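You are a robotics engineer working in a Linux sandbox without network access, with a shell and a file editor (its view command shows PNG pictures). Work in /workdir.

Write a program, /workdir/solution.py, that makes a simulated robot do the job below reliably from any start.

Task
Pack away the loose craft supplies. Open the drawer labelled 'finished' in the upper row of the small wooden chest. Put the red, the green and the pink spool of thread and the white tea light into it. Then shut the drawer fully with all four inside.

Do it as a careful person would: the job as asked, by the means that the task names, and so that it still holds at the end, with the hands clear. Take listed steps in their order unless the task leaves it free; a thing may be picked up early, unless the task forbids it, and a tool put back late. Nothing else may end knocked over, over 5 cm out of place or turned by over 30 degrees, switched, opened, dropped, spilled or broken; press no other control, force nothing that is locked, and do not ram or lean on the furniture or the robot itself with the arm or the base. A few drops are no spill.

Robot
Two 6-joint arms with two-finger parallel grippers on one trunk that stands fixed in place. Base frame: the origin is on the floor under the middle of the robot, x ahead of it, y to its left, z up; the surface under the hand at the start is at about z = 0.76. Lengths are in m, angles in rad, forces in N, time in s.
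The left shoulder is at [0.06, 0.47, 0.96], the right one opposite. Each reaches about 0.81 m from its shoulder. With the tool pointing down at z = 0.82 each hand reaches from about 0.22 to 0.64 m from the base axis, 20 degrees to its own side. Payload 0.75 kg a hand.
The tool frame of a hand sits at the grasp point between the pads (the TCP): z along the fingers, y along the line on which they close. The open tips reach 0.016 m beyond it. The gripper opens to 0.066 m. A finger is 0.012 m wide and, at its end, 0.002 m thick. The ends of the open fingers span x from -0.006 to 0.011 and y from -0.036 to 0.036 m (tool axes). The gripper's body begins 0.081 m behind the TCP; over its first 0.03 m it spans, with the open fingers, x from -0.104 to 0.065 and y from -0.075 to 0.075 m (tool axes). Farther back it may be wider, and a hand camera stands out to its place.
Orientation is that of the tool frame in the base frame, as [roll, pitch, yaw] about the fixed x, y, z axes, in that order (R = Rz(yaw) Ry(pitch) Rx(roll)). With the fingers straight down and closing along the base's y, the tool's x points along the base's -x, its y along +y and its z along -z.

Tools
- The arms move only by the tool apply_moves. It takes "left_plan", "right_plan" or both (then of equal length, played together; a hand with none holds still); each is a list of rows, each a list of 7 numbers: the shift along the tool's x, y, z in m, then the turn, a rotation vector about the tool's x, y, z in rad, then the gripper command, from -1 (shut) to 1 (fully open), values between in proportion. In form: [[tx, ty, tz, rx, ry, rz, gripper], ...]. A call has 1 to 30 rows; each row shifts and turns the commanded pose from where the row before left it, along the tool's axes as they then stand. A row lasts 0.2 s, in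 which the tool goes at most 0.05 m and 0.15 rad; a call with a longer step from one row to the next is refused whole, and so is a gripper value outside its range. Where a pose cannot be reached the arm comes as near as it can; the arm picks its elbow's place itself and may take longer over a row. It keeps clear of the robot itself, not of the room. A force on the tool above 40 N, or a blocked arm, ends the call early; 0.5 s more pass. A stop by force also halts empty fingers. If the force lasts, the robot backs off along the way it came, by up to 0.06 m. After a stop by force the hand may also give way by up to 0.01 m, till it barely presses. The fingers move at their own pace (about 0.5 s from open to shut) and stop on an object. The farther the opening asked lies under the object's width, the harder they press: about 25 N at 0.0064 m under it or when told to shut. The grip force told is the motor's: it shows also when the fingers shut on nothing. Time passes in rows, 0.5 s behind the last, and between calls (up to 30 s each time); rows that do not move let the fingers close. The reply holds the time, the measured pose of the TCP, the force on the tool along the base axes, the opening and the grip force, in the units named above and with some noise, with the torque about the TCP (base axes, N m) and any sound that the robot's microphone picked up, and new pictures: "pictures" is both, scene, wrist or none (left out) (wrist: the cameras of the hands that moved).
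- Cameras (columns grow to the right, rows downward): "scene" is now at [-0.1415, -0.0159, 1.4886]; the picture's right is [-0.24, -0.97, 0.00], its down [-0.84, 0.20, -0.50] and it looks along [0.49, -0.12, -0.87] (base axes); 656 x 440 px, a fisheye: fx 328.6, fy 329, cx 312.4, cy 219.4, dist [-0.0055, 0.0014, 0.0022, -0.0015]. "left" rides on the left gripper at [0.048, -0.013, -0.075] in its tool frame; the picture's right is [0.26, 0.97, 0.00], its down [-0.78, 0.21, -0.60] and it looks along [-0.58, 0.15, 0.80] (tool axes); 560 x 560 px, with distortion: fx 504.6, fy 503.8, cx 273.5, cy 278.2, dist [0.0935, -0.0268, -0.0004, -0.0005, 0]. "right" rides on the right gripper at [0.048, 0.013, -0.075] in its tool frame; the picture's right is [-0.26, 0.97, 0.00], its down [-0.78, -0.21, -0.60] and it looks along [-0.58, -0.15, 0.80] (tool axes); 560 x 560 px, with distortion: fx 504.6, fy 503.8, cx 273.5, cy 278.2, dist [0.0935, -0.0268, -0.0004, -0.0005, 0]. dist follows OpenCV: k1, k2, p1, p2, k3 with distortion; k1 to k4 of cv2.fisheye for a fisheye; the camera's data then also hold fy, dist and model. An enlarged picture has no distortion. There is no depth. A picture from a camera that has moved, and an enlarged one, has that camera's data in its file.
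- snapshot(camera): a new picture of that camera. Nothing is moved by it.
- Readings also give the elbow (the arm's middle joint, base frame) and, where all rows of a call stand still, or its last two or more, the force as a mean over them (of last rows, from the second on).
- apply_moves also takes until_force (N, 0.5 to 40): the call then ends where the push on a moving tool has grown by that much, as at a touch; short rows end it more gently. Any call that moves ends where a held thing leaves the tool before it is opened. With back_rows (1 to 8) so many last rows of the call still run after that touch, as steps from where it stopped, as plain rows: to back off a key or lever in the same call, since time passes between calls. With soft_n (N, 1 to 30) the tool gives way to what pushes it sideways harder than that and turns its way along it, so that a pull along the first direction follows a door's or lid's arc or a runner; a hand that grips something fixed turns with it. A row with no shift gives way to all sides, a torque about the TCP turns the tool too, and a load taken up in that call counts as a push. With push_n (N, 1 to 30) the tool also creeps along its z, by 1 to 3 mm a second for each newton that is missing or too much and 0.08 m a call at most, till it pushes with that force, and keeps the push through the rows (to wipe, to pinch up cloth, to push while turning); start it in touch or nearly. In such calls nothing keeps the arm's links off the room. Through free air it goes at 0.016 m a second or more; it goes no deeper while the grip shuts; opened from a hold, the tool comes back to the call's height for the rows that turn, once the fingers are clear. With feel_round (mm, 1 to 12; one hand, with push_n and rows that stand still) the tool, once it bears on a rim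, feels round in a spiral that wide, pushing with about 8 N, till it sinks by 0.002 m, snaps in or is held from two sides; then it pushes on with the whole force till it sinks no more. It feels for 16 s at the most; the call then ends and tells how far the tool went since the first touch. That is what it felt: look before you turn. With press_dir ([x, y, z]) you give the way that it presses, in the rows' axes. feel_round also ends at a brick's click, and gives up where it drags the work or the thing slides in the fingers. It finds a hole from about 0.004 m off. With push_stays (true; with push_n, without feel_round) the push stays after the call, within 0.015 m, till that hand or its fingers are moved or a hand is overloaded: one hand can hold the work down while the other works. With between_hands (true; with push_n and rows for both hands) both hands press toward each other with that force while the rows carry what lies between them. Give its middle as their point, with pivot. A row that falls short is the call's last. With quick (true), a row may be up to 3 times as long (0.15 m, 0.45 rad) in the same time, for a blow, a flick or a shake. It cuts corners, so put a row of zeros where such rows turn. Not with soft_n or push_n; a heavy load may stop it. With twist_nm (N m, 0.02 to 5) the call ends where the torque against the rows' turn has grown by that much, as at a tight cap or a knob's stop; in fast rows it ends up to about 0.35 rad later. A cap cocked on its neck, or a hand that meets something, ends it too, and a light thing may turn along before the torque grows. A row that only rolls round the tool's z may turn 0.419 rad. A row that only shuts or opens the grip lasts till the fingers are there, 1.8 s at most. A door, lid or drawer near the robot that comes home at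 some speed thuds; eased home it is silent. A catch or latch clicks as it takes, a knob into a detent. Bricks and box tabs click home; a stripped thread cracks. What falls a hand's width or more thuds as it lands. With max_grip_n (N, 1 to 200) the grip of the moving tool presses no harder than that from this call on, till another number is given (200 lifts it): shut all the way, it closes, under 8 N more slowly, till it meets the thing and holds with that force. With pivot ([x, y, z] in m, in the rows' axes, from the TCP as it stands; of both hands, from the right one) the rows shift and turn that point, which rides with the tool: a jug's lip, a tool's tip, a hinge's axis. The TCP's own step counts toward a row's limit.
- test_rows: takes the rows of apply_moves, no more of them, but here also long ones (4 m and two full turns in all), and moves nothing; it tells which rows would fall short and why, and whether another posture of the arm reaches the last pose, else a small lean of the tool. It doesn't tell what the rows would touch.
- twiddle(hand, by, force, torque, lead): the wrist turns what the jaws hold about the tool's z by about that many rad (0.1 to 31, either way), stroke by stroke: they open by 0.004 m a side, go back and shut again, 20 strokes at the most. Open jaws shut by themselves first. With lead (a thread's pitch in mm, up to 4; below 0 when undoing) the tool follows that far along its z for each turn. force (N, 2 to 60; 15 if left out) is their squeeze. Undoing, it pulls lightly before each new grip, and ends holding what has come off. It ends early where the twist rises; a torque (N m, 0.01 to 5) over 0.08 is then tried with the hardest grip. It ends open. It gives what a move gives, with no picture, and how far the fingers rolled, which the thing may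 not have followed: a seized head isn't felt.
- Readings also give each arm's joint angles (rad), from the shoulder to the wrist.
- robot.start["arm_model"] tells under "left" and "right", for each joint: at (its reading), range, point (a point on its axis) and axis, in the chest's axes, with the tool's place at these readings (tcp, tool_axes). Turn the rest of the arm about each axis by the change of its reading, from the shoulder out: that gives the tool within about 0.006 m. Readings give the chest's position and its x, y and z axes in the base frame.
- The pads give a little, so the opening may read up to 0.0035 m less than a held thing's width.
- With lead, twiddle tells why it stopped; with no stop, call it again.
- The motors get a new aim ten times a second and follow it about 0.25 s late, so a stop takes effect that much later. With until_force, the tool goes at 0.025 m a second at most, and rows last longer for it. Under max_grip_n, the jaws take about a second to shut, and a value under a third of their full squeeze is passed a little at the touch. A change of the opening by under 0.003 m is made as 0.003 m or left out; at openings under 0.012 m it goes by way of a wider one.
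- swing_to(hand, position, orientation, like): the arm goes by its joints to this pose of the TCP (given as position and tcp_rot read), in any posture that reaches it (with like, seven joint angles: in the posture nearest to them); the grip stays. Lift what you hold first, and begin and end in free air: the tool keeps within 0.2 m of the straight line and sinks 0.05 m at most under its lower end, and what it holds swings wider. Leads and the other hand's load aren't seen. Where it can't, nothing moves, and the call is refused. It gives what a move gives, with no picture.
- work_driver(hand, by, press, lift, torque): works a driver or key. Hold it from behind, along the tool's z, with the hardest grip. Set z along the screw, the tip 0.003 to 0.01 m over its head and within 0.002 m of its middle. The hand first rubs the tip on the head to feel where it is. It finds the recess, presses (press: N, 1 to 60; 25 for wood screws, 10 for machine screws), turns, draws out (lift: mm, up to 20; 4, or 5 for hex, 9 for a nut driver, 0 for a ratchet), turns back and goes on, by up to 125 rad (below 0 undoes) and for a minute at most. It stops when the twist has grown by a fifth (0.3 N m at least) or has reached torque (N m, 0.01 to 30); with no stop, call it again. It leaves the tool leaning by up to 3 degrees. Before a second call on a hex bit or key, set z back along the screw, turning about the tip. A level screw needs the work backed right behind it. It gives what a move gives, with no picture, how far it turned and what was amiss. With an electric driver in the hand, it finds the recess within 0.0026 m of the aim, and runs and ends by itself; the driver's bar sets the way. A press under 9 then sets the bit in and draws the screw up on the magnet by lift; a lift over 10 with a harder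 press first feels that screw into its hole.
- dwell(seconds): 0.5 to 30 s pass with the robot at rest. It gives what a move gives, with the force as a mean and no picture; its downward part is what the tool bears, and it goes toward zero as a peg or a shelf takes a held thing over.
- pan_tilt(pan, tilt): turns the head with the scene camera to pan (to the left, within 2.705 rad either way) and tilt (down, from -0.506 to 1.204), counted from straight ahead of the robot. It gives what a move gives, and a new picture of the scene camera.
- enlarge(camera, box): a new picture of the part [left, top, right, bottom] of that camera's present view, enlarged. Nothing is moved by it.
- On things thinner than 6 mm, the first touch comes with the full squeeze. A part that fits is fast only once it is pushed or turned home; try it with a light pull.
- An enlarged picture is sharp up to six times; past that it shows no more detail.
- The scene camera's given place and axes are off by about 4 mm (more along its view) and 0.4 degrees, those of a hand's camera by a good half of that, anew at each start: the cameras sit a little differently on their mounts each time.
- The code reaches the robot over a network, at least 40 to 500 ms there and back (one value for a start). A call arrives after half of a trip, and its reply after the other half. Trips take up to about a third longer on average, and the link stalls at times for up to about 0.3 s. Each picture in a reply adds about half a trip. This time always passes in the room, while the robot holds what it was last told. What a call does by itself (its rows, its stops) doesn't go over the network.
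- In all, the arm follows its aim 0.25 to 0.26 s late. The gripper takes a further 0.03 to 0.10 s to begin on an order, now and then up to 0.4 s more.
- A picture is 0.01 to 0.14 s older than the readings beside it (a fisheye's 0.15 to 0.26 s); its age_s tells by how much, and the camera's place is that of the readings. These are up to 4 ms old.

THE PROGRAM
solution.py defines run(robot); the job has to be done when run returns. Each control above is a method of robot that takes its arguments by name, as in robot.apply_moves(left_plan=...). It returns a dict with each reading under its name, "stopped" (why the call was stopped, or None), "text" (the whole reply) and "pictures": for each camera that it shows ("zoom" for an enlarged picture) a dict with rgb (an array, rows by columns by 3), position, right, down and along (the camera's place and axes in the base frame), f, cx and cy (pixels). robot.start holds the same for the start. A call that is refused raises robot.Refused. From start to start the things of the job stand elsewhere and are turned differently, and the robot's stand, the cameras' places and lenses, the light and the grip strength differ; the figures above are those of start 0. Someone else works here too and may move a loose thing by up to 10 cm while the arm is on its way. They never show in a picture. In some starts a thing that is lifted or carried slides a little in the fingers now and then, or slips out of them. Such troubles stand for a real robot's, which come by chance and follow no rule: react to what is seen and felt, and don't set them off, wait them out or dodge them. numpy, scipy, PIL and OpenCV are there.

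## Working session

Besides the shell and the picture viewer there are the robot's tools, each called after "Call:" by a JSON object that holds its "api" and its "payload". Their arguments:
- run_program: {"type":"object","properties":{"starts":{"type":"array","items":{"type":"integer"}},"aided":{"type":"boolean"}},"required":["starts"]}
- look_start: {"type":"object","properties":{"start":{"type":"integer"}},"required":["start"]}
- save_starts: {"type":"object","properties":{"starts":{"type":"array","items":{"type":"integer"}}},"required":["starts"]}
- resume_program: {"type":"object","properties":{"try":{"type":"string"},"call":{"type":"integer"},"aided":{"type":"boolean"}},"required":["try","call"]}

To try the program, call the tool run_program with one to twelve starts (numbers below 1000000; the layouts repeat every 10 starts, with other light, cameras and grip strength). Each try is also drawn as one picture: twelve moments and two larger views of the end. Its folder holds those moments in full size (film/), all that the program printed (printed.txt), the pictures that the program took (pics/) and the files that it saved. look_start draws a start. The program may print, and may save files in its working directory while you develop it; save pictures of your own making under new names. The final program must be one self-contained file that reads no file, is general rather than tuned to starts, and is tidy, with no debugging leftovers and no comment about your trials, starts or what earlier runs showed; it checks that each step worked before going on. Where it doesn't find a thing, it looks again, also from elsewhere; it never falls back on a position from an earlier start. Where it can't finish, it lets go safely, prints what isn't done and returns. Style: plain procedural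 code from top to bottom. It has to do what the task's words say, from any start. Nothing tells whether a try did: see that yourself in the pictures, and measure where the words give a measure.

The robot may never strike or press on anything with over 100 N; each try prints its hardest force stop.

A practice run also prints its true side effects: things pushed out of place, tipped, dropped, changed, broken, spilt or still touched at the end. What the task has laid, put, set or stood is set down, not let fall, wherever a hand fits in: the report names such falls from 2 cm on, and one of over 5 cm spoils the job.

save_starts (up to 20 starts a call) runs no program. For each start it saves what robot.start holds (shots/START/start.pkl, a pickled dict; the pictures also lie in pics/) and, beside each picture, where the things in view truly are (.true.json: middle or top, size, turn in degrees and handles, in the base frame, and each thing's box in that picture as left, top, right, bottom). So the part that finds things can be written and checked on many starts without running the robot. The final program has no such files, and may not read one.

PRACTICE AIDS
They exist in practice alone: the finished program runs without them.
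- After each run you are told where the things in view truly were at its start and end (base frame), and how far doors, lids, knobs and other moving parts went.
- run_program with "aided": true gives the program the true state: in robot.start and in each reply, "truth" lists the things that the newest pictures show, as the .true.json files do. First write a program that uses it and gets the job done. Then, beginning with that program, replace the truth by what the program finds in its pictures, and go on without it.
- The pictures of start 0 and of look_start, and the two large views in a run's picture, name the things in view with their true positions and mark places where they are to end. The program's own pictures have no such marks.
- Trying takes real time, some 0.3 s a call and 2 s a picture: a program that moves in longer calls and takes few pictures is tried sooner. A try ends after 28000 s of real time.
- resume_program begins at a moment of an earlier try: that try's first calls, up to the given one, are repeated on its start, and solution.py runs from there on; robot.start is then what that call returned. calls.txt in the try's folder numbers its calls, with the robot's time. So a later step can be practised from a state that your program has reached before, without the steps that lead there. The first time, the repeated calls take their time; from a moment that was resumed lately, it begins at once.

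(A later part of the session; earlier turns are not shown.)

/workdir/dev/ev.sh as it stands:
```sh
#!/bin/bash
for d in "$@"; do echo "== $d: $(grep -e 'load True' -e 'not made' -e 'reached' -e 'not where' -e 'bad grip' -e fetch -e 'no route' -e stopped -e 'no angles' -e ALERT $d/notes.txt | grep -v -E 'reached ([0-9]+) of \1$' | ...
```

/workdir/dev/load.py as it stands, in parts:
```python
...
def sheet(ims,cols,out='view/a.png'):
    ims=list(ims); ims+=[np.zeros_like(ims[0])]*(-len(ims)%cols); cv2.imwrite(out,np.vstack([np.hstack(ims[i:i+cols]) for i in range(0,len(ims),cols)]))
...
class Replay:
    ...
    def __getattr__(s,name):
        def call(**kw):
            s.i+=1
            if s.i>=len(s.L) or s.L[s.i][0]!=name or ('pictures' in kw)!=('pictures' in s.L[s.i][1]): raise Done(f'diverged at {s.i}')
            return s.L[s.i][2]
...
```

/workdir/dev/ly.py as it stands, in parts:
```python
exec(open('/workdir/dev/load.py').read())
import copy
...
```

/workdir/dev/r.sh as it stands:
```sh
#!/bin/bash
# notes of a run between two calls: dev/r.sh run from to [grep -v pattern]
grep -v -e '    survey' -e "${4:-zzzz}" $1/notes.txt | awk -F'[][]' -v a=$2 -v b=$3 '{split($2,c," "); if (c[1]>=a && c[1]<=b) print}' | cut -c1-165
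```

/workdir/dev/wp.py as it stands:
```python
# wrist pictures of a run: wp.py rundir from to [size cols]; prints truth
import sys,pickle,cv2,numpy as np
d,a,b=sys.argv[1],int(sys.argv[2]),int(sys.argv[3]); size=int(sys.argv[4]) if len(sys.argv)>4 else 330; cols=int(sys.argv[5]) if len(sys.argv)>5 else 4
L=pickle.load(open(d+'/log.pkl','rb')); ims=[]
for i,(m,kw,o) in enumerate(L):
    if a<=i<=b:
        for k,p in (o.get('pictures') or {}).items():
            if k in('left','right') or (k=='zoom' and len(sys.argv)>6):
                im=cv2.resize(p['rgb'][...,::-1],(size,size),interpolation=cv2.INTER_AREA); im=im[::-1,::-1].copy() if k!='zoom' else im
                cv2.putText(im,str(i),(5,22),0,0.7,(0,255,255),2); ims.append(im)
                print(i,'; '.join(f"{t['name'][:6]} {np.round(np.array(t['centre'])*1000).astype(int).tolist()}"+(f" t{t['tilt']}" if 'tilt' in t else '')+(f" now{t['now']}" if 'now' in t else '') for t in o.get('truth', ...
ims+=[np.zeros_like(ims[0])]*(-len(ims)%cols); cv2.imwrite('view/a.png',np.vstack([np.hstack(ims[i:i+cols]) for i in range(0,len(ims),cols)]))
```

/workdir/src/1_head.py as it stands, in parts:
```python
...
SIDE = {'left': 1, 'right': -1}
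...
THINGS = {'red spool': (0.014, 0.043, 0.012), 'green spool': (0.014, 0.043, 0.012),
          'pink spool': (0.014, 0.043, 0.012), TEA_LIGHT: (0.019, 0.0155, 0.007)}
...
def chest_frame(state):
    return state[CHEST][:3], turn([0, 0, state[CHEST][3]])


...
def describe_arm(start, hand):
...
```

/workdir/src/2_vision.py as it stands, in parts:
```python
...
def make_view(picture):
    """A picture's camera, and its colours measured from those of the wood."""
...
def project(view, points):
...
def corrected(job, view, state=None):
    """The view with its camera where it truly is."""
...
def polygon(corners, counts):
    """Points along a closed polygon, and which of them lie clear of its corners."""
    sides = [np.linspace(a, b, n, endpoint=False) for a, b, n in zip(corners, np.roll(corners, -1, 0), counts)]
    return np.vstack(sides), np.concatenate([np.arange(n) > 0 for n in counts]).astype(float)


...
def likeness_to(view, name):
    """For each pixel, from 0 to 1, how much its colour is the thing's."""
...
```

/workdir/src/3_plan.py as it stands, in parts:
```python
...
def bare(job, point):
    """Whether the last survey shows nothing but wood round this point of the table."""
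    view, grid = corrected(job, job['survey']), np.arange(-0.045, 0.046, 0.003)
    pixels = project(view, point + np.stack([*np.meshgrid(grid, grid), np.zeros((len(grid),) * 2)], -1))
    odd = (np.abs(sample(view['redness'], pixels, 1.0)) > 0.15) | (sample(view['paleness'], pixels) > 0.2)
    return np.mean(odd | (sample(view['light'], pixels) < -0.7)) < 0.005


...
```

```bash
cd /workdir; dev/ev.sh runs/021_start{341,353,355,357,358,359} | sed 's/[0-9]*:load not made out;/n;/g'; grep -B3 -A2 'stopped' runs/021_start341/notes.txt runs/021_start355/notes.txt | grep -v survey | cut -c15-220
```

```text
== runs/021_start341: 0:ALERT plan drop ['white', 'red s'];52:fetch red spool right [ 0.475 -0.146  0.802];67:ALERT drop red s [ 0.37 -0.13  0.82] 2 10;70:stopped stopped in row 9 (right hand): the held thing left the tool; the;93:load True [11.8 -0.  16. ] [-1.2 -0.2 -3.8] swing -0.07 30 1.0 0.0242;93:reached 0 of 9;124:fetch green spool right [ 0.455 -0.093  0.802];187:fetch pink spool left [0.507 0.233 0.801];250:fetch white tea light left [0.404 0.074 0.782];263:ALERT drop white [0.35 0.09 0.81] 4 11;
== runs/021_start353: 0:ALERT plan drop ['white', 'pink '];48:fetch red spool right [ 0.477 -0.084  0.801];113:fetch green spool right [ 0.466 -0.012  0.8  ];184:ALERT drop pink  [0.42 0.19 0.98] 6 13;186:reached 0 of 7;189:fetch pink spool left [0.491 0.245 0.784];194:not where expected pink spool 1 None;199:fetch pink spool left [0.493 0.245 0.782];205:not where expected pink spool 1 None;218:ALERT drop white [0.36 0.14 0.78] 2 8;220:load True [ 6.4 -0.  14.1] [ 0.7  0.5 21.5] swing 0.99 39 1.0 0.0133;n;
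== runs/021_start355: 0:ALERT plan drop ['red s', 'green'];49:ALERT drop red s [ 0.39 -0.07  0.96] 0 14;51:reached 0 of 10;72:ALERT drop green [0.52 0.05 0.96] 0 7;73:reached 3 of 9;147:load True [ 4.1  0.  14.4] [-3.3  1.4  7.2] swing -0.03 33 0.89 0.0375;147:reached 5 of 7;181:load True [ 6.6 -0.  15. ] [-3.2  0.3 -2.7] swing -0.03 28 0.93 0.0372;181:reached 0 of 7;n;214:fetch red spool right [ 0.358 -0.121  0.783];n;n;236:fetch red spool right [ 0.299 -0.129  0.782];n;n;260:fetch red spool right [ 0.385 -0.131  0.8  ];
== runs/021_start357: 0:ALERT plan drop ['red s', 'green'];21:fetch white tea light left [0.455 0.1   0.782];80:ALERT drop red s [ 0.36 -0.17  0.82] 9 16;83:reached 0 of 9;95:fetch red spool right [ 0.356 -0.372  0.782];n;n;170:ALERT drop green [ 0.36 -0.    0.82] 6 14;173:reached 0 of 7;176:fetch green spool right [ 0.411 -0.138  0.782];n;n;
== runs/021_start358: 0:ALERT plan drop ['red s', 'pink '];49:fetch red spool right [ 0.477 -0.18   0.801];59:ALERT drop red s [ 0.47 -0.18  0.83] 1 10;64:fetch red spool right [ 0.49  -0.161  0.783];67:not where expected red spool 0 None;72:fetch red spool right [ 0.49  -0.161  0.783];75:not where expected red spool 0 None;80:fetch red spool right [ 0.49  -0.161  0.783];83:not where expected red spool 0 None;88:fetch red spool right [ 0.49  -0.161  0.783];91:not where expected red spool 0 None;96:fetch red spool right [ 0.489 -0.161  0.783];99:not where expected red spool 0 None;104:fetch red spool right [ 0.49  -0.161  0.783];107:not where expected red spool 0 None;112:fetch red spool right [ 0.49  -0.161  0.783];115:not where expected red spool 0 None;120:fetch green spool right [ 0.301 -0.236  0.801];193:ALERT drop pink  [0.36 0.38 0.83] 0 22;195:reached 0 of 7;198:fetch pink spool left [0.367 0.351 0.782];n;296:fetch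 white tea light right [ 0.477 -0.169  0.782];299:not where expected white tea light 0 None;307:fetch red spool right [ 0.49  -0.161  0.783];311:not where expected red spool 0 None;316:fetch red spool right [ 0.486 -0.159  0.783];319:not where expected red spool 0 None;324:fetch red spool right [ 0.49  -0.161  0.783];327:not where expected red spool 0 None;332:fetch red spool right [ 0.49  -0.161  0.783];335:not where expected red spool 0 None;340:fetch red spool right [ 0.49  -0.161  0.783];343:not where expected red spool 0 None;348:fetch red spool right [ 0.486 -0.159  0.783];351:not where expected red spool 0 None;356:fetch red spool right [ 0.491 -0.163  0.781];359:not where expected red spool 0 0.02921638688192879;364:fetch red spool right [ 0.485 -0.167  0.783];428:fetch red spool right [ 0.347 -0.129  0.783];n;n;
== runs/021_start359: 0:ALERT plan drop ['green', 'pink '];94:fetch green spool right [ 0.368 -0.264  0.802];105:load True [10.6  0.  16.9] [-2.  -0.6 -1. ] swing -0.02 30 1.0 0.0242;127:ALERT drop green [ 0.32 -0.13  0.83] 6 15;131:reached 0 of 7;145:ALERT drop pink  [0.36 0.17 0.95] 9 15;147:reached 0 of 7;210:fetch green spool left [0.416 0.054 0.784];n;n;250:fetch green spool right [ 0.347 -0.027  0.783];n;n;306:fetch pink spool right [0.365 0.056 0.783];309:not where expected pink spool 0 0.028295018489076663;314:fetch pink spool left [0.359 0.066 0.785];n;n;
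341/notes.txt-[ 67 t=113] ALERT drop red s [ 0.37 -0.13  0.82] 2 10
341/notes.txt-[ 68 t=116]    move r [ 0.371 -0.127  0.804] err [ 4.1  4.9 12.4] rot 1.8 F 16 gap 0.027 q5 0.288
341/notes.txt-[ 69 t=117]    move r [ 0.371 -0.127  0.804] err [2.8 3.5 8.3] rot 1.4 F 19 gap 0.0273 q5 0.284
341/notes.txt:[ 70 t=120] stopped stopped in row 9 (right hand): the held thing left the tool; the commanded pose is now the measured one [1.0, 0.9, 0.6]
341/notes.txt-[ 71 t=122] touch [ -8.4  -8.2 -19. ]
341/notes.txt-[ 74 t=127]    move r [ 0.321 -0.174  0.861] err [-1.2 -1.6 -4.2] rot 0.3 F 15 gap 0.052 q5 0.417
```

```bash
cd /workdir; python3 - <<'EOF'
import pickle
for r in ('341','355'):
    L=pickle.load(open(f'runs/021_start{r}/log.pkl','rb'))
    for i,(m,kw,o) in enumerate(L):
        if o.get('stopped') or 'force' in (o.get('text','')[:300].split('time')[0]): print(r,i,m,o.get('stopped'),o['text'][:200].replace('\n',' | '))
EOF
python3 dev/wp.py runs/021_start358 60 100 330 4 z | cut -c1-200 | head -5; cp view/a.png view/b.png; python3 dev/wp.py runs/021_start353 187 210 330 4 z | cut -c1-200 | head -12
```

```text
341 70 apply_moves stopped in row 9 (right hand): the held thing left the tool; the commanded pose is now the measured one time: 120.4 | left_position: [0.3035, 0.4579, 1.1167] | left_tcp_rot: [3.116, 0.083, 3.065] | left_ft_force: [-0.8, -0.2, -1.6] | left_torque: [-0.01, -0.19, -0.01] | left_opening: 0.066 | left_grip_force: 0.0 | le
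341 268 apply_moves stopped in row 2 (left hand): the force on the tool passed its limit at 40 N (the readings are from after the stop); the commanded pose is now the measured one time: 433.5 | left_position: [0.333, 0.0898, 0.7746] | left_tcp_rot: [3.053, 0.859, 1.435] | left_ft_force: [0.2, -0.4, 1.1] | left_mean force: [6.24, -6.89, 18.69] | left_torque: [0.26, -0.13, 0.22] | left_openi
355 255 apply_moves stopped in row 2 (right hand): the force on the tool passed its limit at 40 N (the readings are from after the stop); the commanded pose is now the measured one time: 437.8 | left_position: [0.2945, 0.4617, 1.1195] | left_tcp_rot: [3.084, 0.121, 3.134] | left_ft_force: [1.2, -0.8, 0.9] | left_mean force: [0.84, -0.32, 0.14] | left_torque: [0.03, 0.19, 0.03] | left_openin
61 finish [492, 56, 891] now0.12; thread [486, -164, 775] t87; thread [300, -235, 781] t0; thread [364, 372, 781] t0; tea li [425, 195, 772] t0; findin [639, 184, 860] t0
63 finish [492, 56, 891] now0.12; thread [486, -164, 775] t87; thread [300, -235, 781] t0; thread [364, 372, 781] t0; tea li [425, 195, 772] t0
64 finish [492, 56, 891] now0.12; thread [486, -164, 775] t87; thread [300, -235, 781] t0; thread [364, 372, 781] t0; tea li [425, 195, 772] t0
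67 finish [492, 56, 891] now0.12; thread [486, -164, 775] t87; thread [300, -235, 781] t0; thread [364, 372, 781] t0; tea li [425, 195, 772] t0
71 finish [492, 56, 891] now0.12; thread [486, -164, 775] t87; thread [300, -235, 781] t0; thread [364, 372, 781] t0; tea li [425, 195, 772] t0
188 finish [493, 56, 891] now0.1187; thread [563, 51, 893] t0; thread [529, 65, 893] t0; thread [494, 247, 774] t90; tea li [355, 135, 772] t0
189 finish [493, 56, 891] now0.1187; thread [563, 51, 893] t0; thread [529, 65, 893] t0; thread [494, 247, 774] t90; tea li [355, 135, 772] t0
192 finish [493, 56, 891] now0.1187; thread [563, 51, 893] t0; thread [529, 65, 893] t0; thread [494, 247, 774] t90; tea li [355, 135, 772] t0; findin [639, 184, 860] t0
194 finish [493, 56, 891] now0.1187; thread [563, 51, 893] t0; thread [529, 65, 893] t0; thread [494, 247, 774] t90; tea li [355, 135, 772] t0; findin [639, 184, 860] t0
198 finish [493, 56, 891] now0.1187; thread [563, 51, 893] t0; thread [529, 65, 893] t0; thread [494, 247, 774] t90; tea li [355, 135, 772] t0
199 finish [493, 56, 891] now0.1187; thread [563, 51, 893] t0; thread [529, 65, 893] t0; thread [494, 247, 774] t90; tea li [355, 135, 772] t0
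202 finish [493, 56, 891] now0.1187; thread [563, 51, 893] t0; thread [529, 65, 893] t0; thread [494, 247, 774] t90; tea li [355, 135, 772] t0; findin [639, 184, 860] t0
205 finish [493, 56, 891] now0.1187; thread [563, 51, 893] t0; thread [529, 65, 893] t0; thread [494, 247, 774] t90; tea li [355, 135, 772] t0; findin [639, 184, 860] t0
209 finish [493, 56, 891] now0.1187; thread [563, 51, 893] t0; thread [529, 65, 893] t0; thread [494, 247, 774] t90; tea li [355, 135, 772] t0
210 finish [493, 56, 891] now0.1187; thread [563, 51, 893] t0; thread [529, 65, 893] t0; thread [494, 247, 774] t90; tea li [355, 135, 772] t0
```

View /workdir/view/a.png

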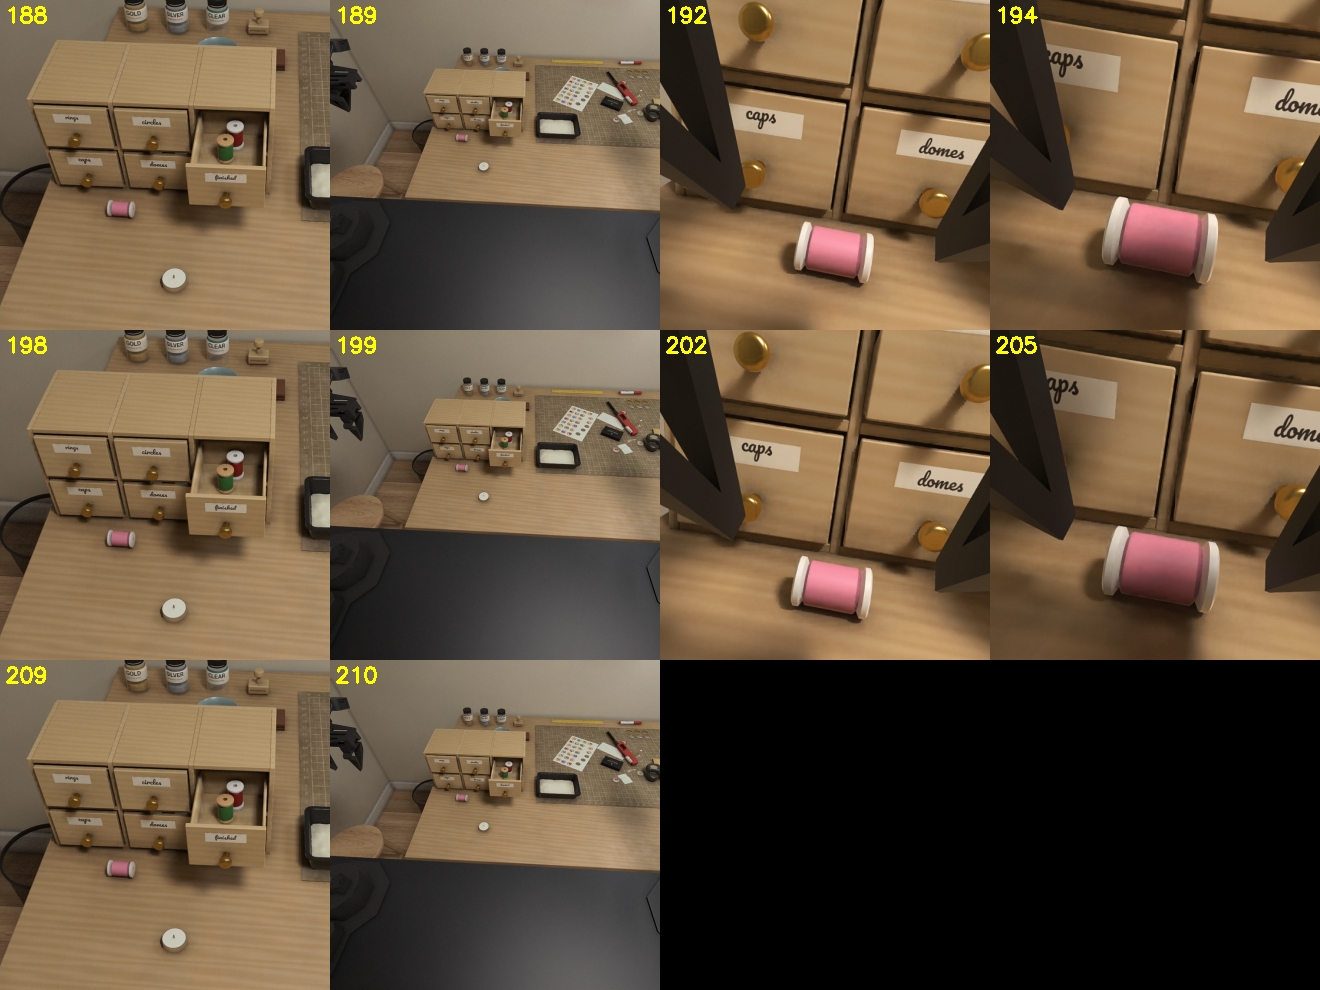

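```bash
cd /workdir; dev/r.sh runs/021_start353 190 206 'front\|way' | head -20; dev/r.sh runs/021_start358 64 76 'front\|way' | head; cat > /tmp/a4.py <<'EOF'
import sys; exec(open('dev/load.py').read())
ims=[]
for spec in sys.argv[1:]:
    r,c,name=spec.split(':'); name=[n for n in THINGS if n.startswith(name)][0]
    L=pickle.load(open(glob.glob('runs/'+r.replace('_','_start'))[0]+'/log.pkl','rb')); P=L[int(c)][2]['pictures']; k=[k for k in P if k!='scene'][0]
    v=make_view(P[k]); v['hand']=None if k=='zoom' else k
    lk=likeness_to(v,name); g=lambda x:cv2.cvtColor(np.uint8(np.clip(x,0,1)*255),cv2.COLOR_GRAY2BGR)
    ims+=[cv2.resize(x,(320,320),interpolation=cv2.INTER_AREA)[::-1,::-1] for x in (P[k]['rgb'][...,::-1],g(lk),g(v['redness']-0.6*v['paleness']),g(v['redness']))]
sheet(ims,4)
EOF
cp /tmp/a4.py dev/lk.py; python3 dev/lk.py 021_353:194:pink 021_353:192:pink 021_358:67:red
```

```text
[191 t=331]    move l [0.419 0.249 0.85 ] err [ 2.   2.5 -0.8] rot 0.6 F 12 gap 0.0654 q5 0.363
[192 t=332]   match pink  [0.4957 0.2445 0.7726] az-0.00 27 0.75 f1.00 (27 0.75)
[192 t=332]   truth sight pink  err [ 0.4 -1.  -1.2]  tilt 90 true 90
[193 t=334]    move l [0.465 0.249 0.811] err [-0.2 -0.8  0.6] rot 0.3 F 14 gap 0.0654 q5 0.279
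[194 t=335]   match pink  [0.4964 0.2448 0.7722] az-0.00 22 0.61 f0.98 (21 0.58)
[194 t=335] not where expected pink spool 1 None
[196 t=338]    move l [0.419 0.249 0.85 ] err [ 0.2  1.8 -1.8] rot 0.2 F 16 gap 0.0654 q5 0.349
[197 t=343]    move l [0.3  0.45 1.12] err [-0.8 -0.4 -1.2] rot 0.7 F 10 gap 0.0654 q5 1.66
[199 t=343] fetch pink spool left [0.493 0.245 0.782]
[201 t=350]    move l [0.421 0.25  0.848] err [3.9 1.9 0.6] rot 0.9 F 9 gap 0.0654 q5 0.354
[202 t=351]   match pink  [0.4961 0.2445 0.7724] az-0.00 26 0.72 f1.00 (24 0.67)
[202 t=351]   truth sight pink  err [ 0.9 -1.  -1.4]  tilt 90 true 90
[203 t=353]    move l [0.465 0.25  0.811] err [-1.6  2.5 -0.4] rot 0.4 F 13 gap 0.0654 q5 0.258
[204 t=354]    move l [0.465 0.25  0.811] err [ 0.9 -0.4 -1.2] rot 0.4 F 13 gap 0.0654 q5 0.257
[205 t=355]   match pink  [0.4967 0.2469 0.7734] az0.00 23 0.64 f0.98 (20 0.56)
[205 t=355] not where expected pink spool 1 None
[ 64 t=114] fetch red spool right [ 0.49  -0.161  0.783]
[ 66 t=124]    move r [ 0.532 -0.228  0.84 ] err [ 2.9 -1.6  4.5] rot 0.4 F 28 gap 0.0518 q5 1.593
[ 67 t=124]   match red s [ 0.4826 -0.174   0.7717] az-0.00 15 0.42 f0.54 (15 0.42)
[ 67 t=124] not where expected red spool 0 None
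[ 69 t=126]    move r [ 0.532 -0.228  0.84 ] err [ 0.4 -0.5 -2.4] rot 0.3 F 34 gap 0.0518 q5 1.569
[ 70 t=132]    move r [ 0.3  -0.45  1.12] err [-2.7  1.1 -2.7] rot 0.2 F 10 gap 0.0518 q5 1.669
[ 72 t=132] fetch red spool right [ 0.49  -0.161  0.783]
[ 74 t=140]    move r [ 0.532 -0.228  0.84 ] err [ 0.7 -0.4  2.6] rot 0.5 F 28 gap 0.0518 q5 1.58
[ 75 t=141]   match red s [ 0.4856 -0.1669  0.7727] az0.00 15 0.42 f0.36 (12 0.33)
[ 75 t=141] not where expected red spool 0 None
```

View /workdir/view/a.png

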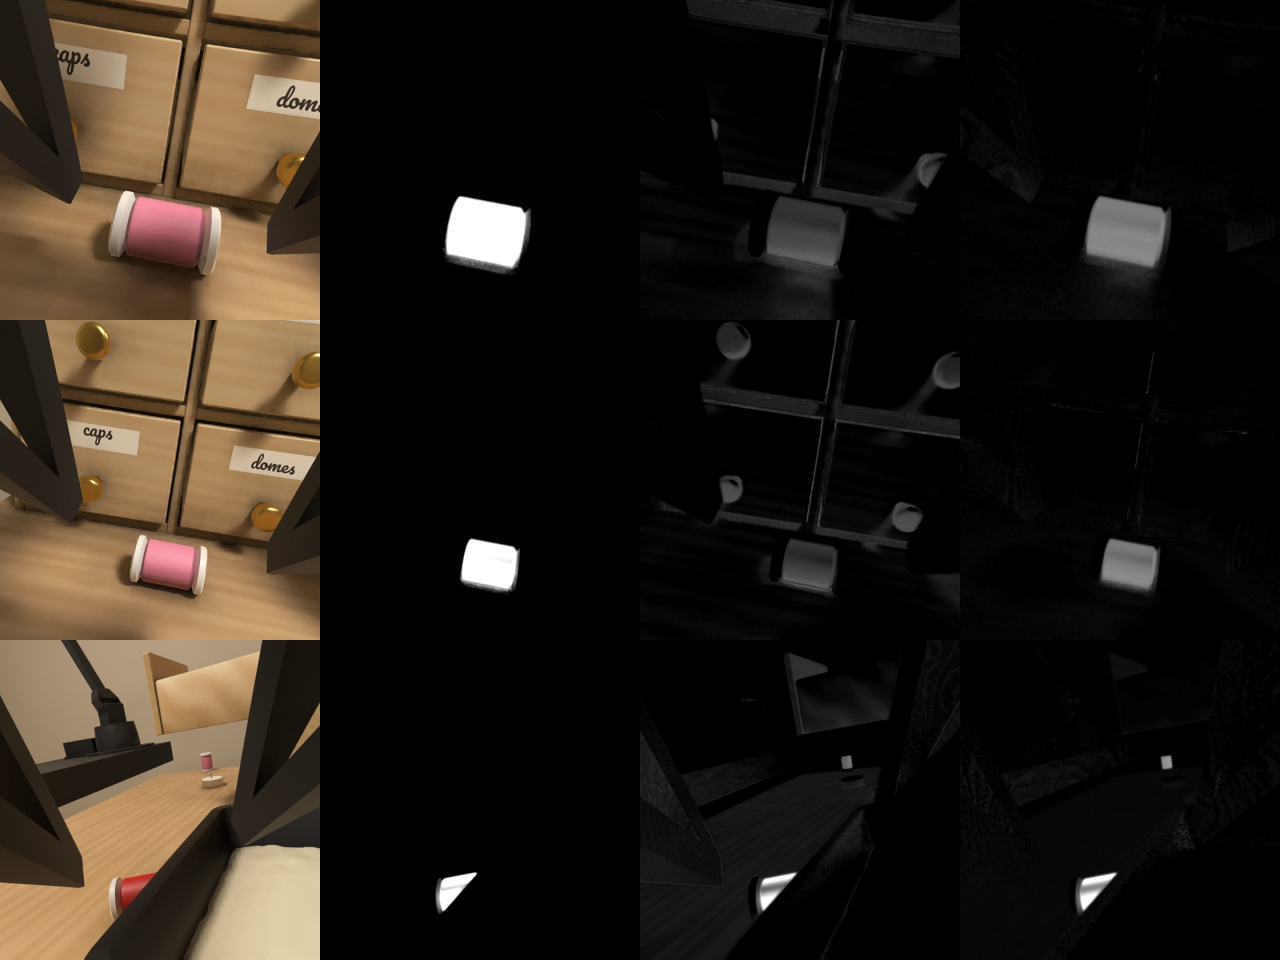

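```bash
cd /workdir; python3 - <<'EOF'
import json,glob
for s in range(10):
    f=glob.glob(f'shots/{s}/**/*scene*.true.json',recursive=True)[0]; T=json.load(open(f)); T=T if isinstance(T,list) else T.get('things',T)
    if s==0: print([t['name'] for t in T])
    print(s,[(t['name'][:5],[round(x,2) for x in t['centre'][:2]]) for t in T if t['name'] in('thread spool','tea light','finished drawer')])
EOF
python3 - <<'EOF'
import pickle,cv2,numpy as np,glob
ims=[]
for d in ['021_start350','021_start358','021_start356']:
    L=pickle.load(open('/workdir/runs/'+d+'/log.pkl','rb'))
    P=[o['pictures']['zoom'] for m,kw,o in L if m=='enlarge' and kw['box'][2]-kw['box'][0]>=358][1]
    im=P['rgb'][...,::-1].copy(); R=np.column_stack([P[k] for k in('right','down','along')])
    def pr(p): l=(np.array(p)-P['position'])@R; return tuple(int(v) for v in l[:2]/l[2]*P['f']+[P['cx'],P['cy']])
    for x in (0.3,0.4,0.5,0.6): cv2.line(im,pr([x,-0.6,0.76]),pr([x,0.6,0.76]),(255,255,0),1)
    for y in np.arange(-5,6)*0.1: cv2.line(im,pr([0.25,y,0.76]),pr([0.7,y,0.76]),(0,0,255) if abs(y)<0.01 else (255,255,0),1)
    h=im.shape[0]; ims.append(im[int(h*0.25):int(h*0.68)]); print(im.shape)
cv2.imwrite('/workdir/view/a.png',np.vstack(ims))
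EOF
```

```text
['finished drawer', 'thread spool', 'thread spool', 'thread spool', 'tea light']
0 [('finis', [0.61, 0.01]), ('threa', [0.31, -0.06]), ('threa', [0.35, -0.11]), ('threa', [0.37, 0.18]), ('tea l', [0.46, 0.26])]
1 [('finis', [0.61, 0.06]), ('threa', [0.47, -0.14]), ('threa', [0.45, -0.09]), ('threa', [0.51, 0.23]), ('tea l', [0.41, 0.07])]
2 [('finis', [0.61, 0.06]), ('threa', [0.41, -0.06]), ('threa', [0.4, -0.12]), ('threa', [0.43, 0.23]), ('tea l', [0.39, 0.08])]
3 [('finis', [0.61, 0.06]), ('threa', [0.48, -0.08]), ('threa', [0.46, -0.01]), ('threa', [0.29, 0.28]), ('tea l', [0.35, 0.14])]
4 [('finis', [0.61, 0.06]), ('threa', [0.41, 0.01]), ('threa', [0.34, -0.13]), ('threa', [0.39, 0.27]), ('tea l', [0.34, 0.24])]
5 [('finis', [0.61, 0.06]), ('threa', [0.4, -0.06]), ('threa', [0.32, -0.13]), ('threa', [0.3, 0.18]), ('tea l', [0.38, 0.17])]
6 [('finis', [0.61, 0.11]), ('threa', [0.39, -0.12]), ('threa', [0.36, 0.09]), ('threa', [0.45, 0.42]), ('tea l', [0.5, 0.26])]
7 [('finis', [0.61, 0.06]), ('threa', [0.37, -0.18]), ('threa', [0.37, -0.01]), ('threa', [0.41, 0.34]), ('tea l', [0.46, 0.1])]
8 [('finis', [0.61, 0.06]), ('threa', [0.48, -0.18]), ('threa', [0.3, -0.23]), ('threa', [0.36, 0.37]), ('tea l', [0.42, 0.2])]
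9 [('finis', [0.61, 0.01]), ('threa', [0.32, -0.08]), ('threa', [0.37, -0.27]), ('threa', [0.32, 0.24]), ('tea l', [0.36, 0.01])]
(656, 656, 3)
(656, 656, 3)
(656, 656, 3)
```

View /workdir/view/a.png

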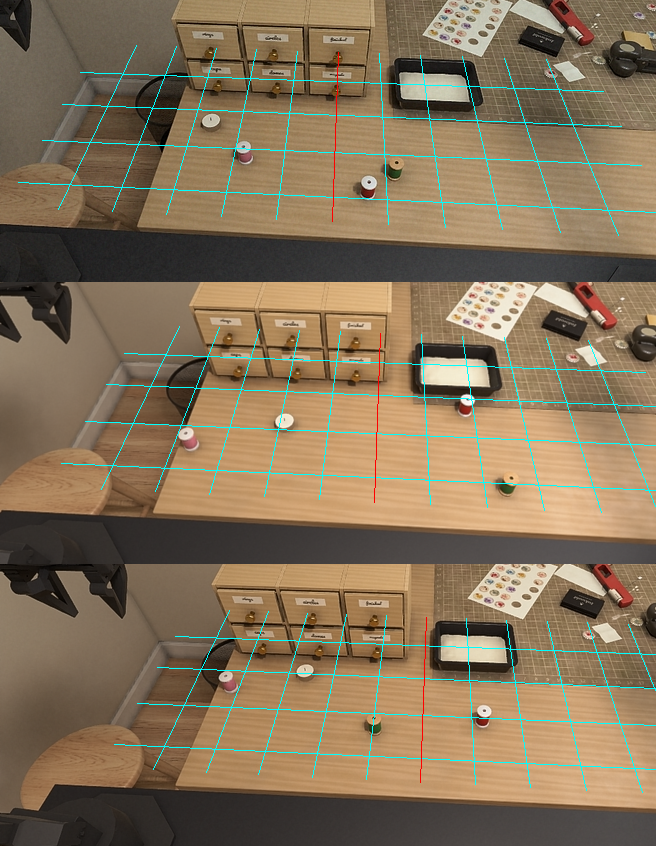

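```bash
cd /workdir; cat > /tmp/a5.py <<'EOF'
exec(open('dev/load.py').read())
d='runs/021_start358'; L=pickle.load(open(d+'/log.pkl','rb')); F=pickle.load(open(d+'/finds.pkl','rb')); ims=[]
box=eval(sys.argv[1])
for call in (49,52,54,67):
    f=[f for f in F if f[0]==call]
    if not f: print('none',call,sorted({f[0] for f in F})[:12]); continue
    f=f[0]; job={'state':f[1],'drawer':f[2]}
    for h in SIDE: job[h]=describe_arm(L[0][2],h)
    pic=L[call][2]['pictures'][f[3]['hand'] or 'zoom']; v=make_view(pic); v.update(f[3]); v=corrected(job,v); im=pic['rgb'][...,::-1].copy()
    o,A=chest_frame(f[1]); print(o)
    for z,col in ((0.0,(255,255,0)),(box[4],(0,0,255))):
        c=np.array([[box[0],box[2],z],[box[0],box[3],z],[box[1],box[3],z],[box[1],box[2],z]])
        for p in project(v,o+polygon(c,(40,)*4)[0]@A.T): cv2.circle(im,tuple(np.int32(np.clip(p,-1e4,1e4))),1 if v['hand'] else 0,col,-1)
    if not v['hand']:
        c=project(v,o+np.array([[0,-0.35,0.02]]))[0].astype(int); im=cv2.resize(im[c[1]-70:c[1]+70,c[0]-70:c[0]+70],(560,560),interpolation=cv2.INTER_CUBIC)
    else: im=im[::-1,::-1]
    ims.append(im)
sheet(ims,2)
EOF
python3 /tmp/a5.py "(-0.045,0.06,-0.435,-0.255,0.04)"
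```

```text
none 49 [9, 21, 40, 52, 54, 56, 64, 67, 72, 75, 80, 83]
[0.5558 0.182  0.7589]
[0.5558 0.182  0.7589]
[0.5561 0.1821 0.7589]
```

View /workdir/view/a.png

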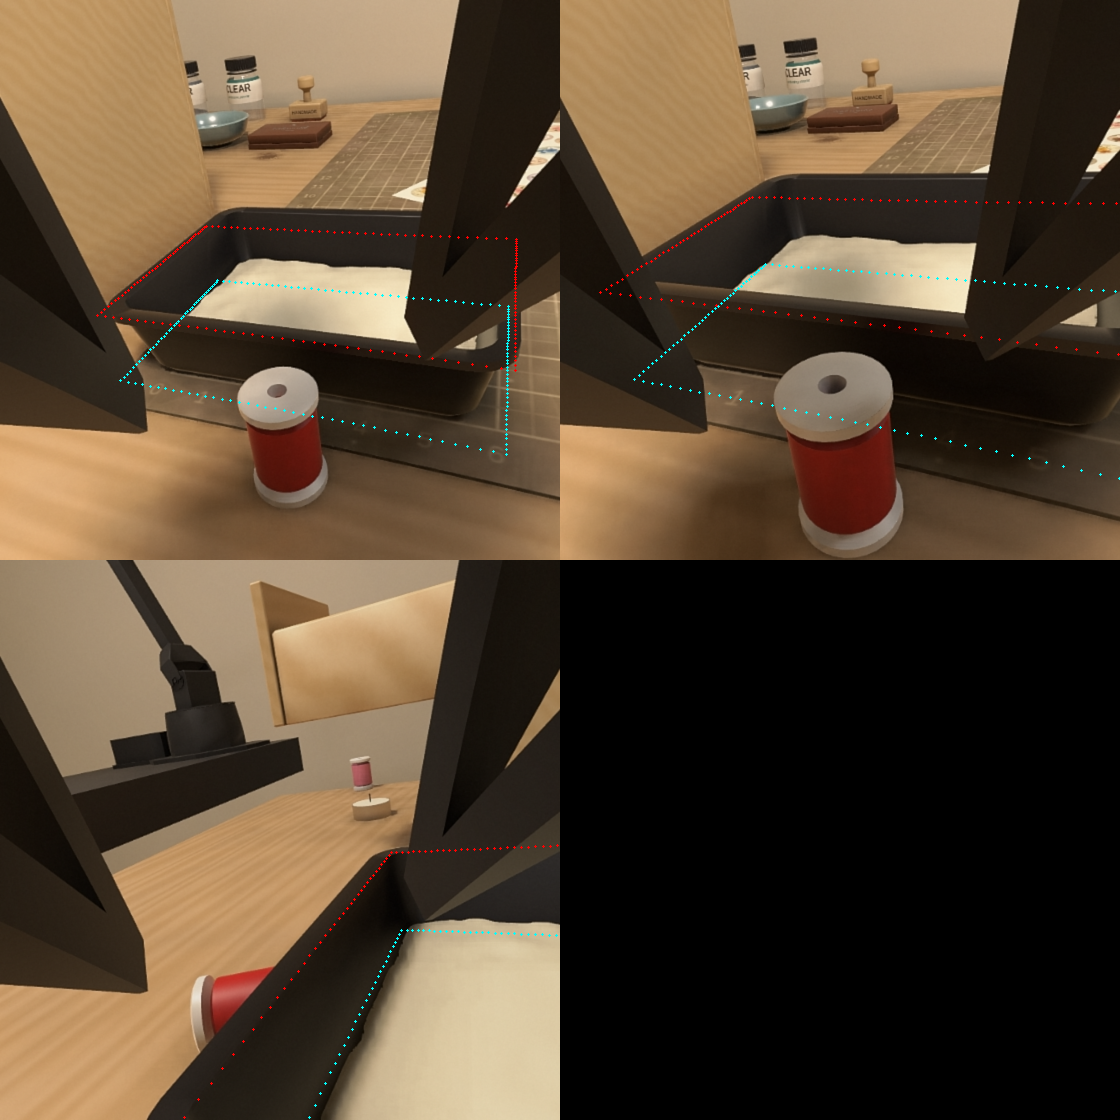

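```bash
cd /workdir; dev/r.sh runs/021_start341 260 271 'front\|way' | head -20; echo; dev/r.sh runs/021_start355 236 260 'front\|way\|match' | head -40;  python3 - <<'EOF'
import pickle,numpy as np
for r,a,b in (('341',263,270),('355',251,257)):
    L=pickle.load(open(f'runs/021_start{r}/log.pkl','rb'))
    for i in range(a,b):
        m,kw,o=L[i]; h='left' if 'left_plan' in kw else 'right'
        print(r,i,len(kw[h+'_plan']),np.round(np.sum(kw[h+'_plan'],0)[:3]*1000,1),kw[h+'_plan'][-1][6],o[h+'_position'],o[h+'_ft_force'],o[h+'_opening'],(o['stopped'] or '')[:30])
EOF
```

```text
[260 t=416]   truth load white err [ 0.9 -1.5 -0. ] [-0.8 -1.2  1. ] tilt 1 true 0
[260 t=416] load False [ 6.1  0.  12. ] [0.6 0.4 0. ] swing 0.0 25 0.83 0.0372
[261 t=421]    move l [0.33  0.163 0.962] err [-2.  -1.3 -1. ] rot 0.5 F 10 gap 0.0372 q5 0.787
[262 t=424]    move l [0.346 0.089 0.805] err [0.6 1.1 4.6] rot 0.2 F 12 gap 0.0372 q5 0.634
[263 t=424]   truth load white err [-2.3 -3.6 -0.8] [-1.6 -2.4  3.3] tilt 0 true 1
[263 t=424] load False [ 6.1  0.  12. ] [ 0.5  0.4 -0.5] swing -0.01 30 1.0 0.0372
[263 t=424] ALERT drop white [0.35 0.09 0.81] 4 11
[264 t=427]    move l [0.346 0.089 0.783] err [ 3.1 -4.5  7. ] rot 1.2 F 16 gap 0.0364 q5 0.654
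[265 t=428]    move l [0.346 0.089 0.783] err [ 2.8 -4.   6.5] rot 1.4 F 16 gap 0.0364 q5 0.653
[266 t=431]    move l [0.346 0.089 0.779] err [ 3.3 -3.2  9.4] rot 1.2 F 21 gap 0.0369 q5 0.646
[267 t=433]    move l [0.346 0.089 0.779] err [ 1.1  2.4 -1.7] rot 0.3 F 21 gap 0.0372 q5 0.646
[267 t=433] touch [ 1.1  2.4 -2.7]
[270 t=438]    move l [0.335 0.178 0.821] err [ 2.5 -1.8  4.2] rot 1.1 F 14 gap 0.0619 q5 0.742
[271 t=443]    move l [0.3  0.45 1.12] err [ 0.2  2.  -2.3] rot 0.8 F 12 gap 0.0619 q5 1.674

[236 t=402] fetch red spool right [ 0.299 -0.129  0.782]
[238 t=409]    move r [ 0.292 -0.209  0.839] err [ 1.8 -1.4  0.3] rot 0.7 F 11 gap 0.052 q5 0.602
[239 t=410]   truth sight red s err [-3.3  0.1  0.1]  tilt 90 true 90
[240 t=412]    move r [ 0.298 -0.162  0.808] err [ 0.9 -1.   0.5] rot 0.3 F 13 gap 0.052 q5 0.539
[241 t=413]   truth sight red s err [-3.6  0.   0.1]  tilt 90 true 90
[242 t=415]    move r [ 0.299 -0.13   0.782] err [-0.1 -0.8  0.3] rot 0.2 F 12 gap 0.052 q5 0.506
[245 t=420]    move r [ 0.299 -0.139  0.807] err [-3.1 -1.7 -3.8] rot 0.6 F 16 gap 0.021 q5 0.504
[246 t=421]   truth load red s err [-3.2  0.4  0.4] [-0.5  3.2 -0.1] tilt 90 true 90
[246 t=421] load not made out
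[247 t=427]    move r [ 0.38  -0.129  0.811] err [1.5 2.8 5.6] rot 0.8 F 22 gap 0.021 q5 1.63
[248 t=428]   truth load red s err [-4.5  0.4  2.2] [ 4.9 -0.6  1.2] tilt 9 true 10
[248 t=428] load not made out
[249 t=430]    move r [ 0.38  -0.129  0.789] err [-0.1 -0.1  5.6] rot 0.3 F 17 gap 0.021 q5 1.592
[250 t=431]    move r [ 0.38  -0.129  0.789] err [2.1 1.5 4.3] rot 0.9 F 27 gap 0.021 q5 1.59
[251 t=432]    move r [ 0.38  -0.129  0.789] err [2.  1.  3.9] rot 0.7 F 18 gap 0.021 q5 1.593
[252 t=433]    move r [ 0.38  -0.129  0.789] err [2.7 0.3 3.9] rot 0.6 F 22 gap 0.021 q5 1.593
[253 t=435]    move r [ 0.38  -0.129  0.785] err [3.4 1.2 6.9] rot 1.1 F 29 gap 0.021 q5 1.581
[254 t=437]    move r [ 0.38  -0.129  0.785] err [2.9 0.5 8.1] rot 1.0 F 32 gap 0.021 q5 1.59
[254 t=437] touch [2.9 0.5 7.1]
[257 t=442]    move r [ 0.427 -0.134  0.882] err [ 1.  -0.2  6. ] rot 1.1 F 29 gap 0.052 q5 1.901
[258 t=447]    move r [ 0.3  -0.45  1.12] err [ 1.4 -1.6 -3.7] rot 0.8 F 8 gap 0.052 q5 1.669
[260 t=447] fetch red spool right [ 0.385 -0.131  0.8  ]
341 263 1 [0. 0. 0.] -1.0 [0.3353, 0.0891, 0.8052] [-7.8, 4.9, 7.0] 0.0372 
341 264 11 [17.5 -3.9 17.9] -1.0 [0.3371, 0.084, 0.7865] [-7.7, 7.5, 11.7] 0.0364 
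341 265 3 [14.7 -7.3 -0.1] -1.0 [0.3369, 0.0842, 0.7861] [8.4, -7.3, 11.1] 0.0364 
341 266 8 [10.1 -2.6  3.2] -1.0 [0.3369, 0.0846, 0.785] [5.0, -6.0, 19.7] 0.0369 
341 267 7 [ 8.1 -5.3  3.3] -1.0 [0.3354, 0.0898, 0.7746] [9.1, -8.8, 16.8] 0.0372 
341 268 2 [0. 0. 0.] 0.33333333333333326 [0.333, 0.0898, 0.7746] [0.2, -0.4, 1.1] 0.0439 stopped in row 2 (left hand): 
341 269 2 [0. 0. 0.] 0.8787878787878787 [0.3306, 0.0896, 0.7746] [-2.2, 2.9, 0.8] 0.0611 
355 251 2 [-0.3 -5.7  7.4] -1.0 [0.3831, -0.1213, 0.8015] [4.4, 4.2, 17.0] 0.021 
355 252 2 [-1.2 -0.8  4.5] -1.0 [0.3835, -0.1216, 0.8015] [2.1, 2.1, 22.0] 0.021 
355 253 6 [-3.   0.1  8.3] -1.0 [0.3845, -0.1205, 0.8004] [2.1, 1.0, 29.1] 0.021 
355 254 6 [-0.7 -1.6  5.6] -1.0 [0.3841, -0.1215, 0.801] [-6.8, -7.5, 30.6] 0.021 
355 255 2 [0. 0. 0.] 0.030303030303030276 [0.3841, -0.1216, 0.802] [-5.9, -3.9, 2.5] 0.034 stopped in row 2 (right hand):
355 256 2 [0. 0. 0.] 0.5757575757575759 [0.3841, -0.1215, 0.8021] [2.9, 2.7, 2.1] 0.052 
```

```bash
cd /workdir; cat > /tmp/a6.py <<'EOF'
import re,glob,numpy as np,sys
np.set_printoptions(precision=1,suppress=True,linewidth=200)
rx=re.compile(r'\[ *(\d+) t=\d+\] +move (\w) \[([^\]]*)\] err \[([^\]]*)\] rot \S+ F (\S+) gap (\S+)')
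free,touch=[],[]
for f in sorted(glob.glob('runs/01[4578]_*/notes.txt')+glob.glob('runs/02[01]_*/notes.txt')):
    ev=[]
    for l in open(f):
        m=rx.match(l)
        if m: ev.append(('m',int(m[1]),np.array(m[3].split(),float),np.array(m[4].split(),float),m[5],float(m[6])))
        elif ' touch ' in l: ev.append(('t',0,None,np.array(l.split('[')[2].split(']')[0].split(),float)))
    groups=[]
    for e in ev:
        if e[0]=='m' and groups and groups[-1][0][0]=='m' and np.abs(groups[-1][0][2]-e[2]).max()<1e-4: groups[-1].append(e)
        else: groups.append([e])
    for i,g in enumerate(groups):
        if g[0][0]=='t':
            j=i-1; W=np.zeros(3); n=[]
            while j>=0 and groups[j][0][0]=='m' and np.abs(groups[j][0][2]-groups[i-1][0][2]).max()<0.0045:
                n=[[e[3][2] for e in groups[j]]]+n; j-=1
            touch.append((sum(map(sum,n)),f[5:17],groups[i-1][0][1],groups[i-1][0][2][2],n,groups[i-1][-1][4]))
        elif len(g)>1 and g[0][2][2]>0.81 and g[0][2][2]>0.93 or len(g)>1 and g[0][5]>0.045:
            free.append((np.sum([e[3] for e in g[1:]],0),len(g),f[5:17],g[0][1],g[0][3]))
W=np.array([f[0] for f in free]); print(len(W),'free, sum of misses after the first: z',np.percentile(W[:,2],[0,1,10,50,90,99,100]),'xy',np.percentile(np.linalg.norm(W[:,:2],axis=1),[50,90,99,100]))
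T=np.array([t[0] for t in touch]); print(len(T),np.percentile(T,[0,10,50,75,90,95,99,100]))
for t in sorted(touch,key=lambda t:-t[0])[:22]: print(round(t[0]),*t[1:4],[[float(x) for x in a] for a in t[4]],t[5])
EOF
python3 /tmp/a6.py
```

```text
587 free, sum of misses after the first: z [-10.4  -5.9  -2.4  -0.3   1.4   4.9  11.8] xy [ 1.2  2.2  3.6 13.6]
267 [-2.9 -0.8  2.6  4.8  7.5  9.6 20.9 34.7]
35 020_start348 314 0.786 [[5.2, 4.1, 4.3, 5.1], [9.0, 7.0]] 31
33 021_start355 253 0.785 [[5.6, 4.3, 3.9, 3.9], [6.9, 8.1]] 32
21 021_start341 266 0.779 [[7.0, 6.5], [9.4, -1.7]] 21
21 021_start341 68 0.804 [[12.4, 8.3]] 19
20 018_start300 140 0.806 [[10.0, 10.0]] 11
15 018_start338 62 0.798 [[3.1, 1.9], [5.8, 4.3]] 16
13 014_start232 153 0.915 [[6.3, 0.6], [2.5, 3.2]] 29
11 018_start314 78 0.921 [[2.7, 1.0], [3.4, 3.7]] 21
11 014_start198 66 0.799 [[4.1, -0.3], [3.1, 3.8]] 17
10 017_start323 202 0.913 [[4.1, 0.7], [3.7, 1.9]] 26
10 020_start344 201 0.899 [[1.6, 2.0], [3.9, 2.3]] 26
10 014_start232 115 0.913 [[2.1], [4.2, 3.4]] 28
10 020_start344 143 0.912 [[3.6, 0.7], [2.9, 2.5]] 25
10 021_start353 63 0.799 [[3.3, -0.3], [3.3, 3.3]] 11
10 020_start341 233 0.91 [[2.9, -0.3], [3.0, 3.9]] 22
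9 014_start81/ 204 0.799 [[2.3, 0.2], [3.2, 3.2]] 15
9 014_start143 65 0.803 [[4.0, -0.3], [2.6, 2.4]] 13
9 020_start343 98 0.91 [[2.1, 1.1], [3.0, 2.4]] 19
9 020_start341 67 0.801 [[2.3, 1.3], [2.5, 2.5]] 10
9 020_start341 297 0.912 [[3.7, 1.3], [2.5, 1.1]] 16
9 020_start343 64 0.802 [[4.0, -0.5], [2.7, 2.4]] 11
8 014_start198 102 0.911 [[1.8], [3.6, 2.9]] 7
```

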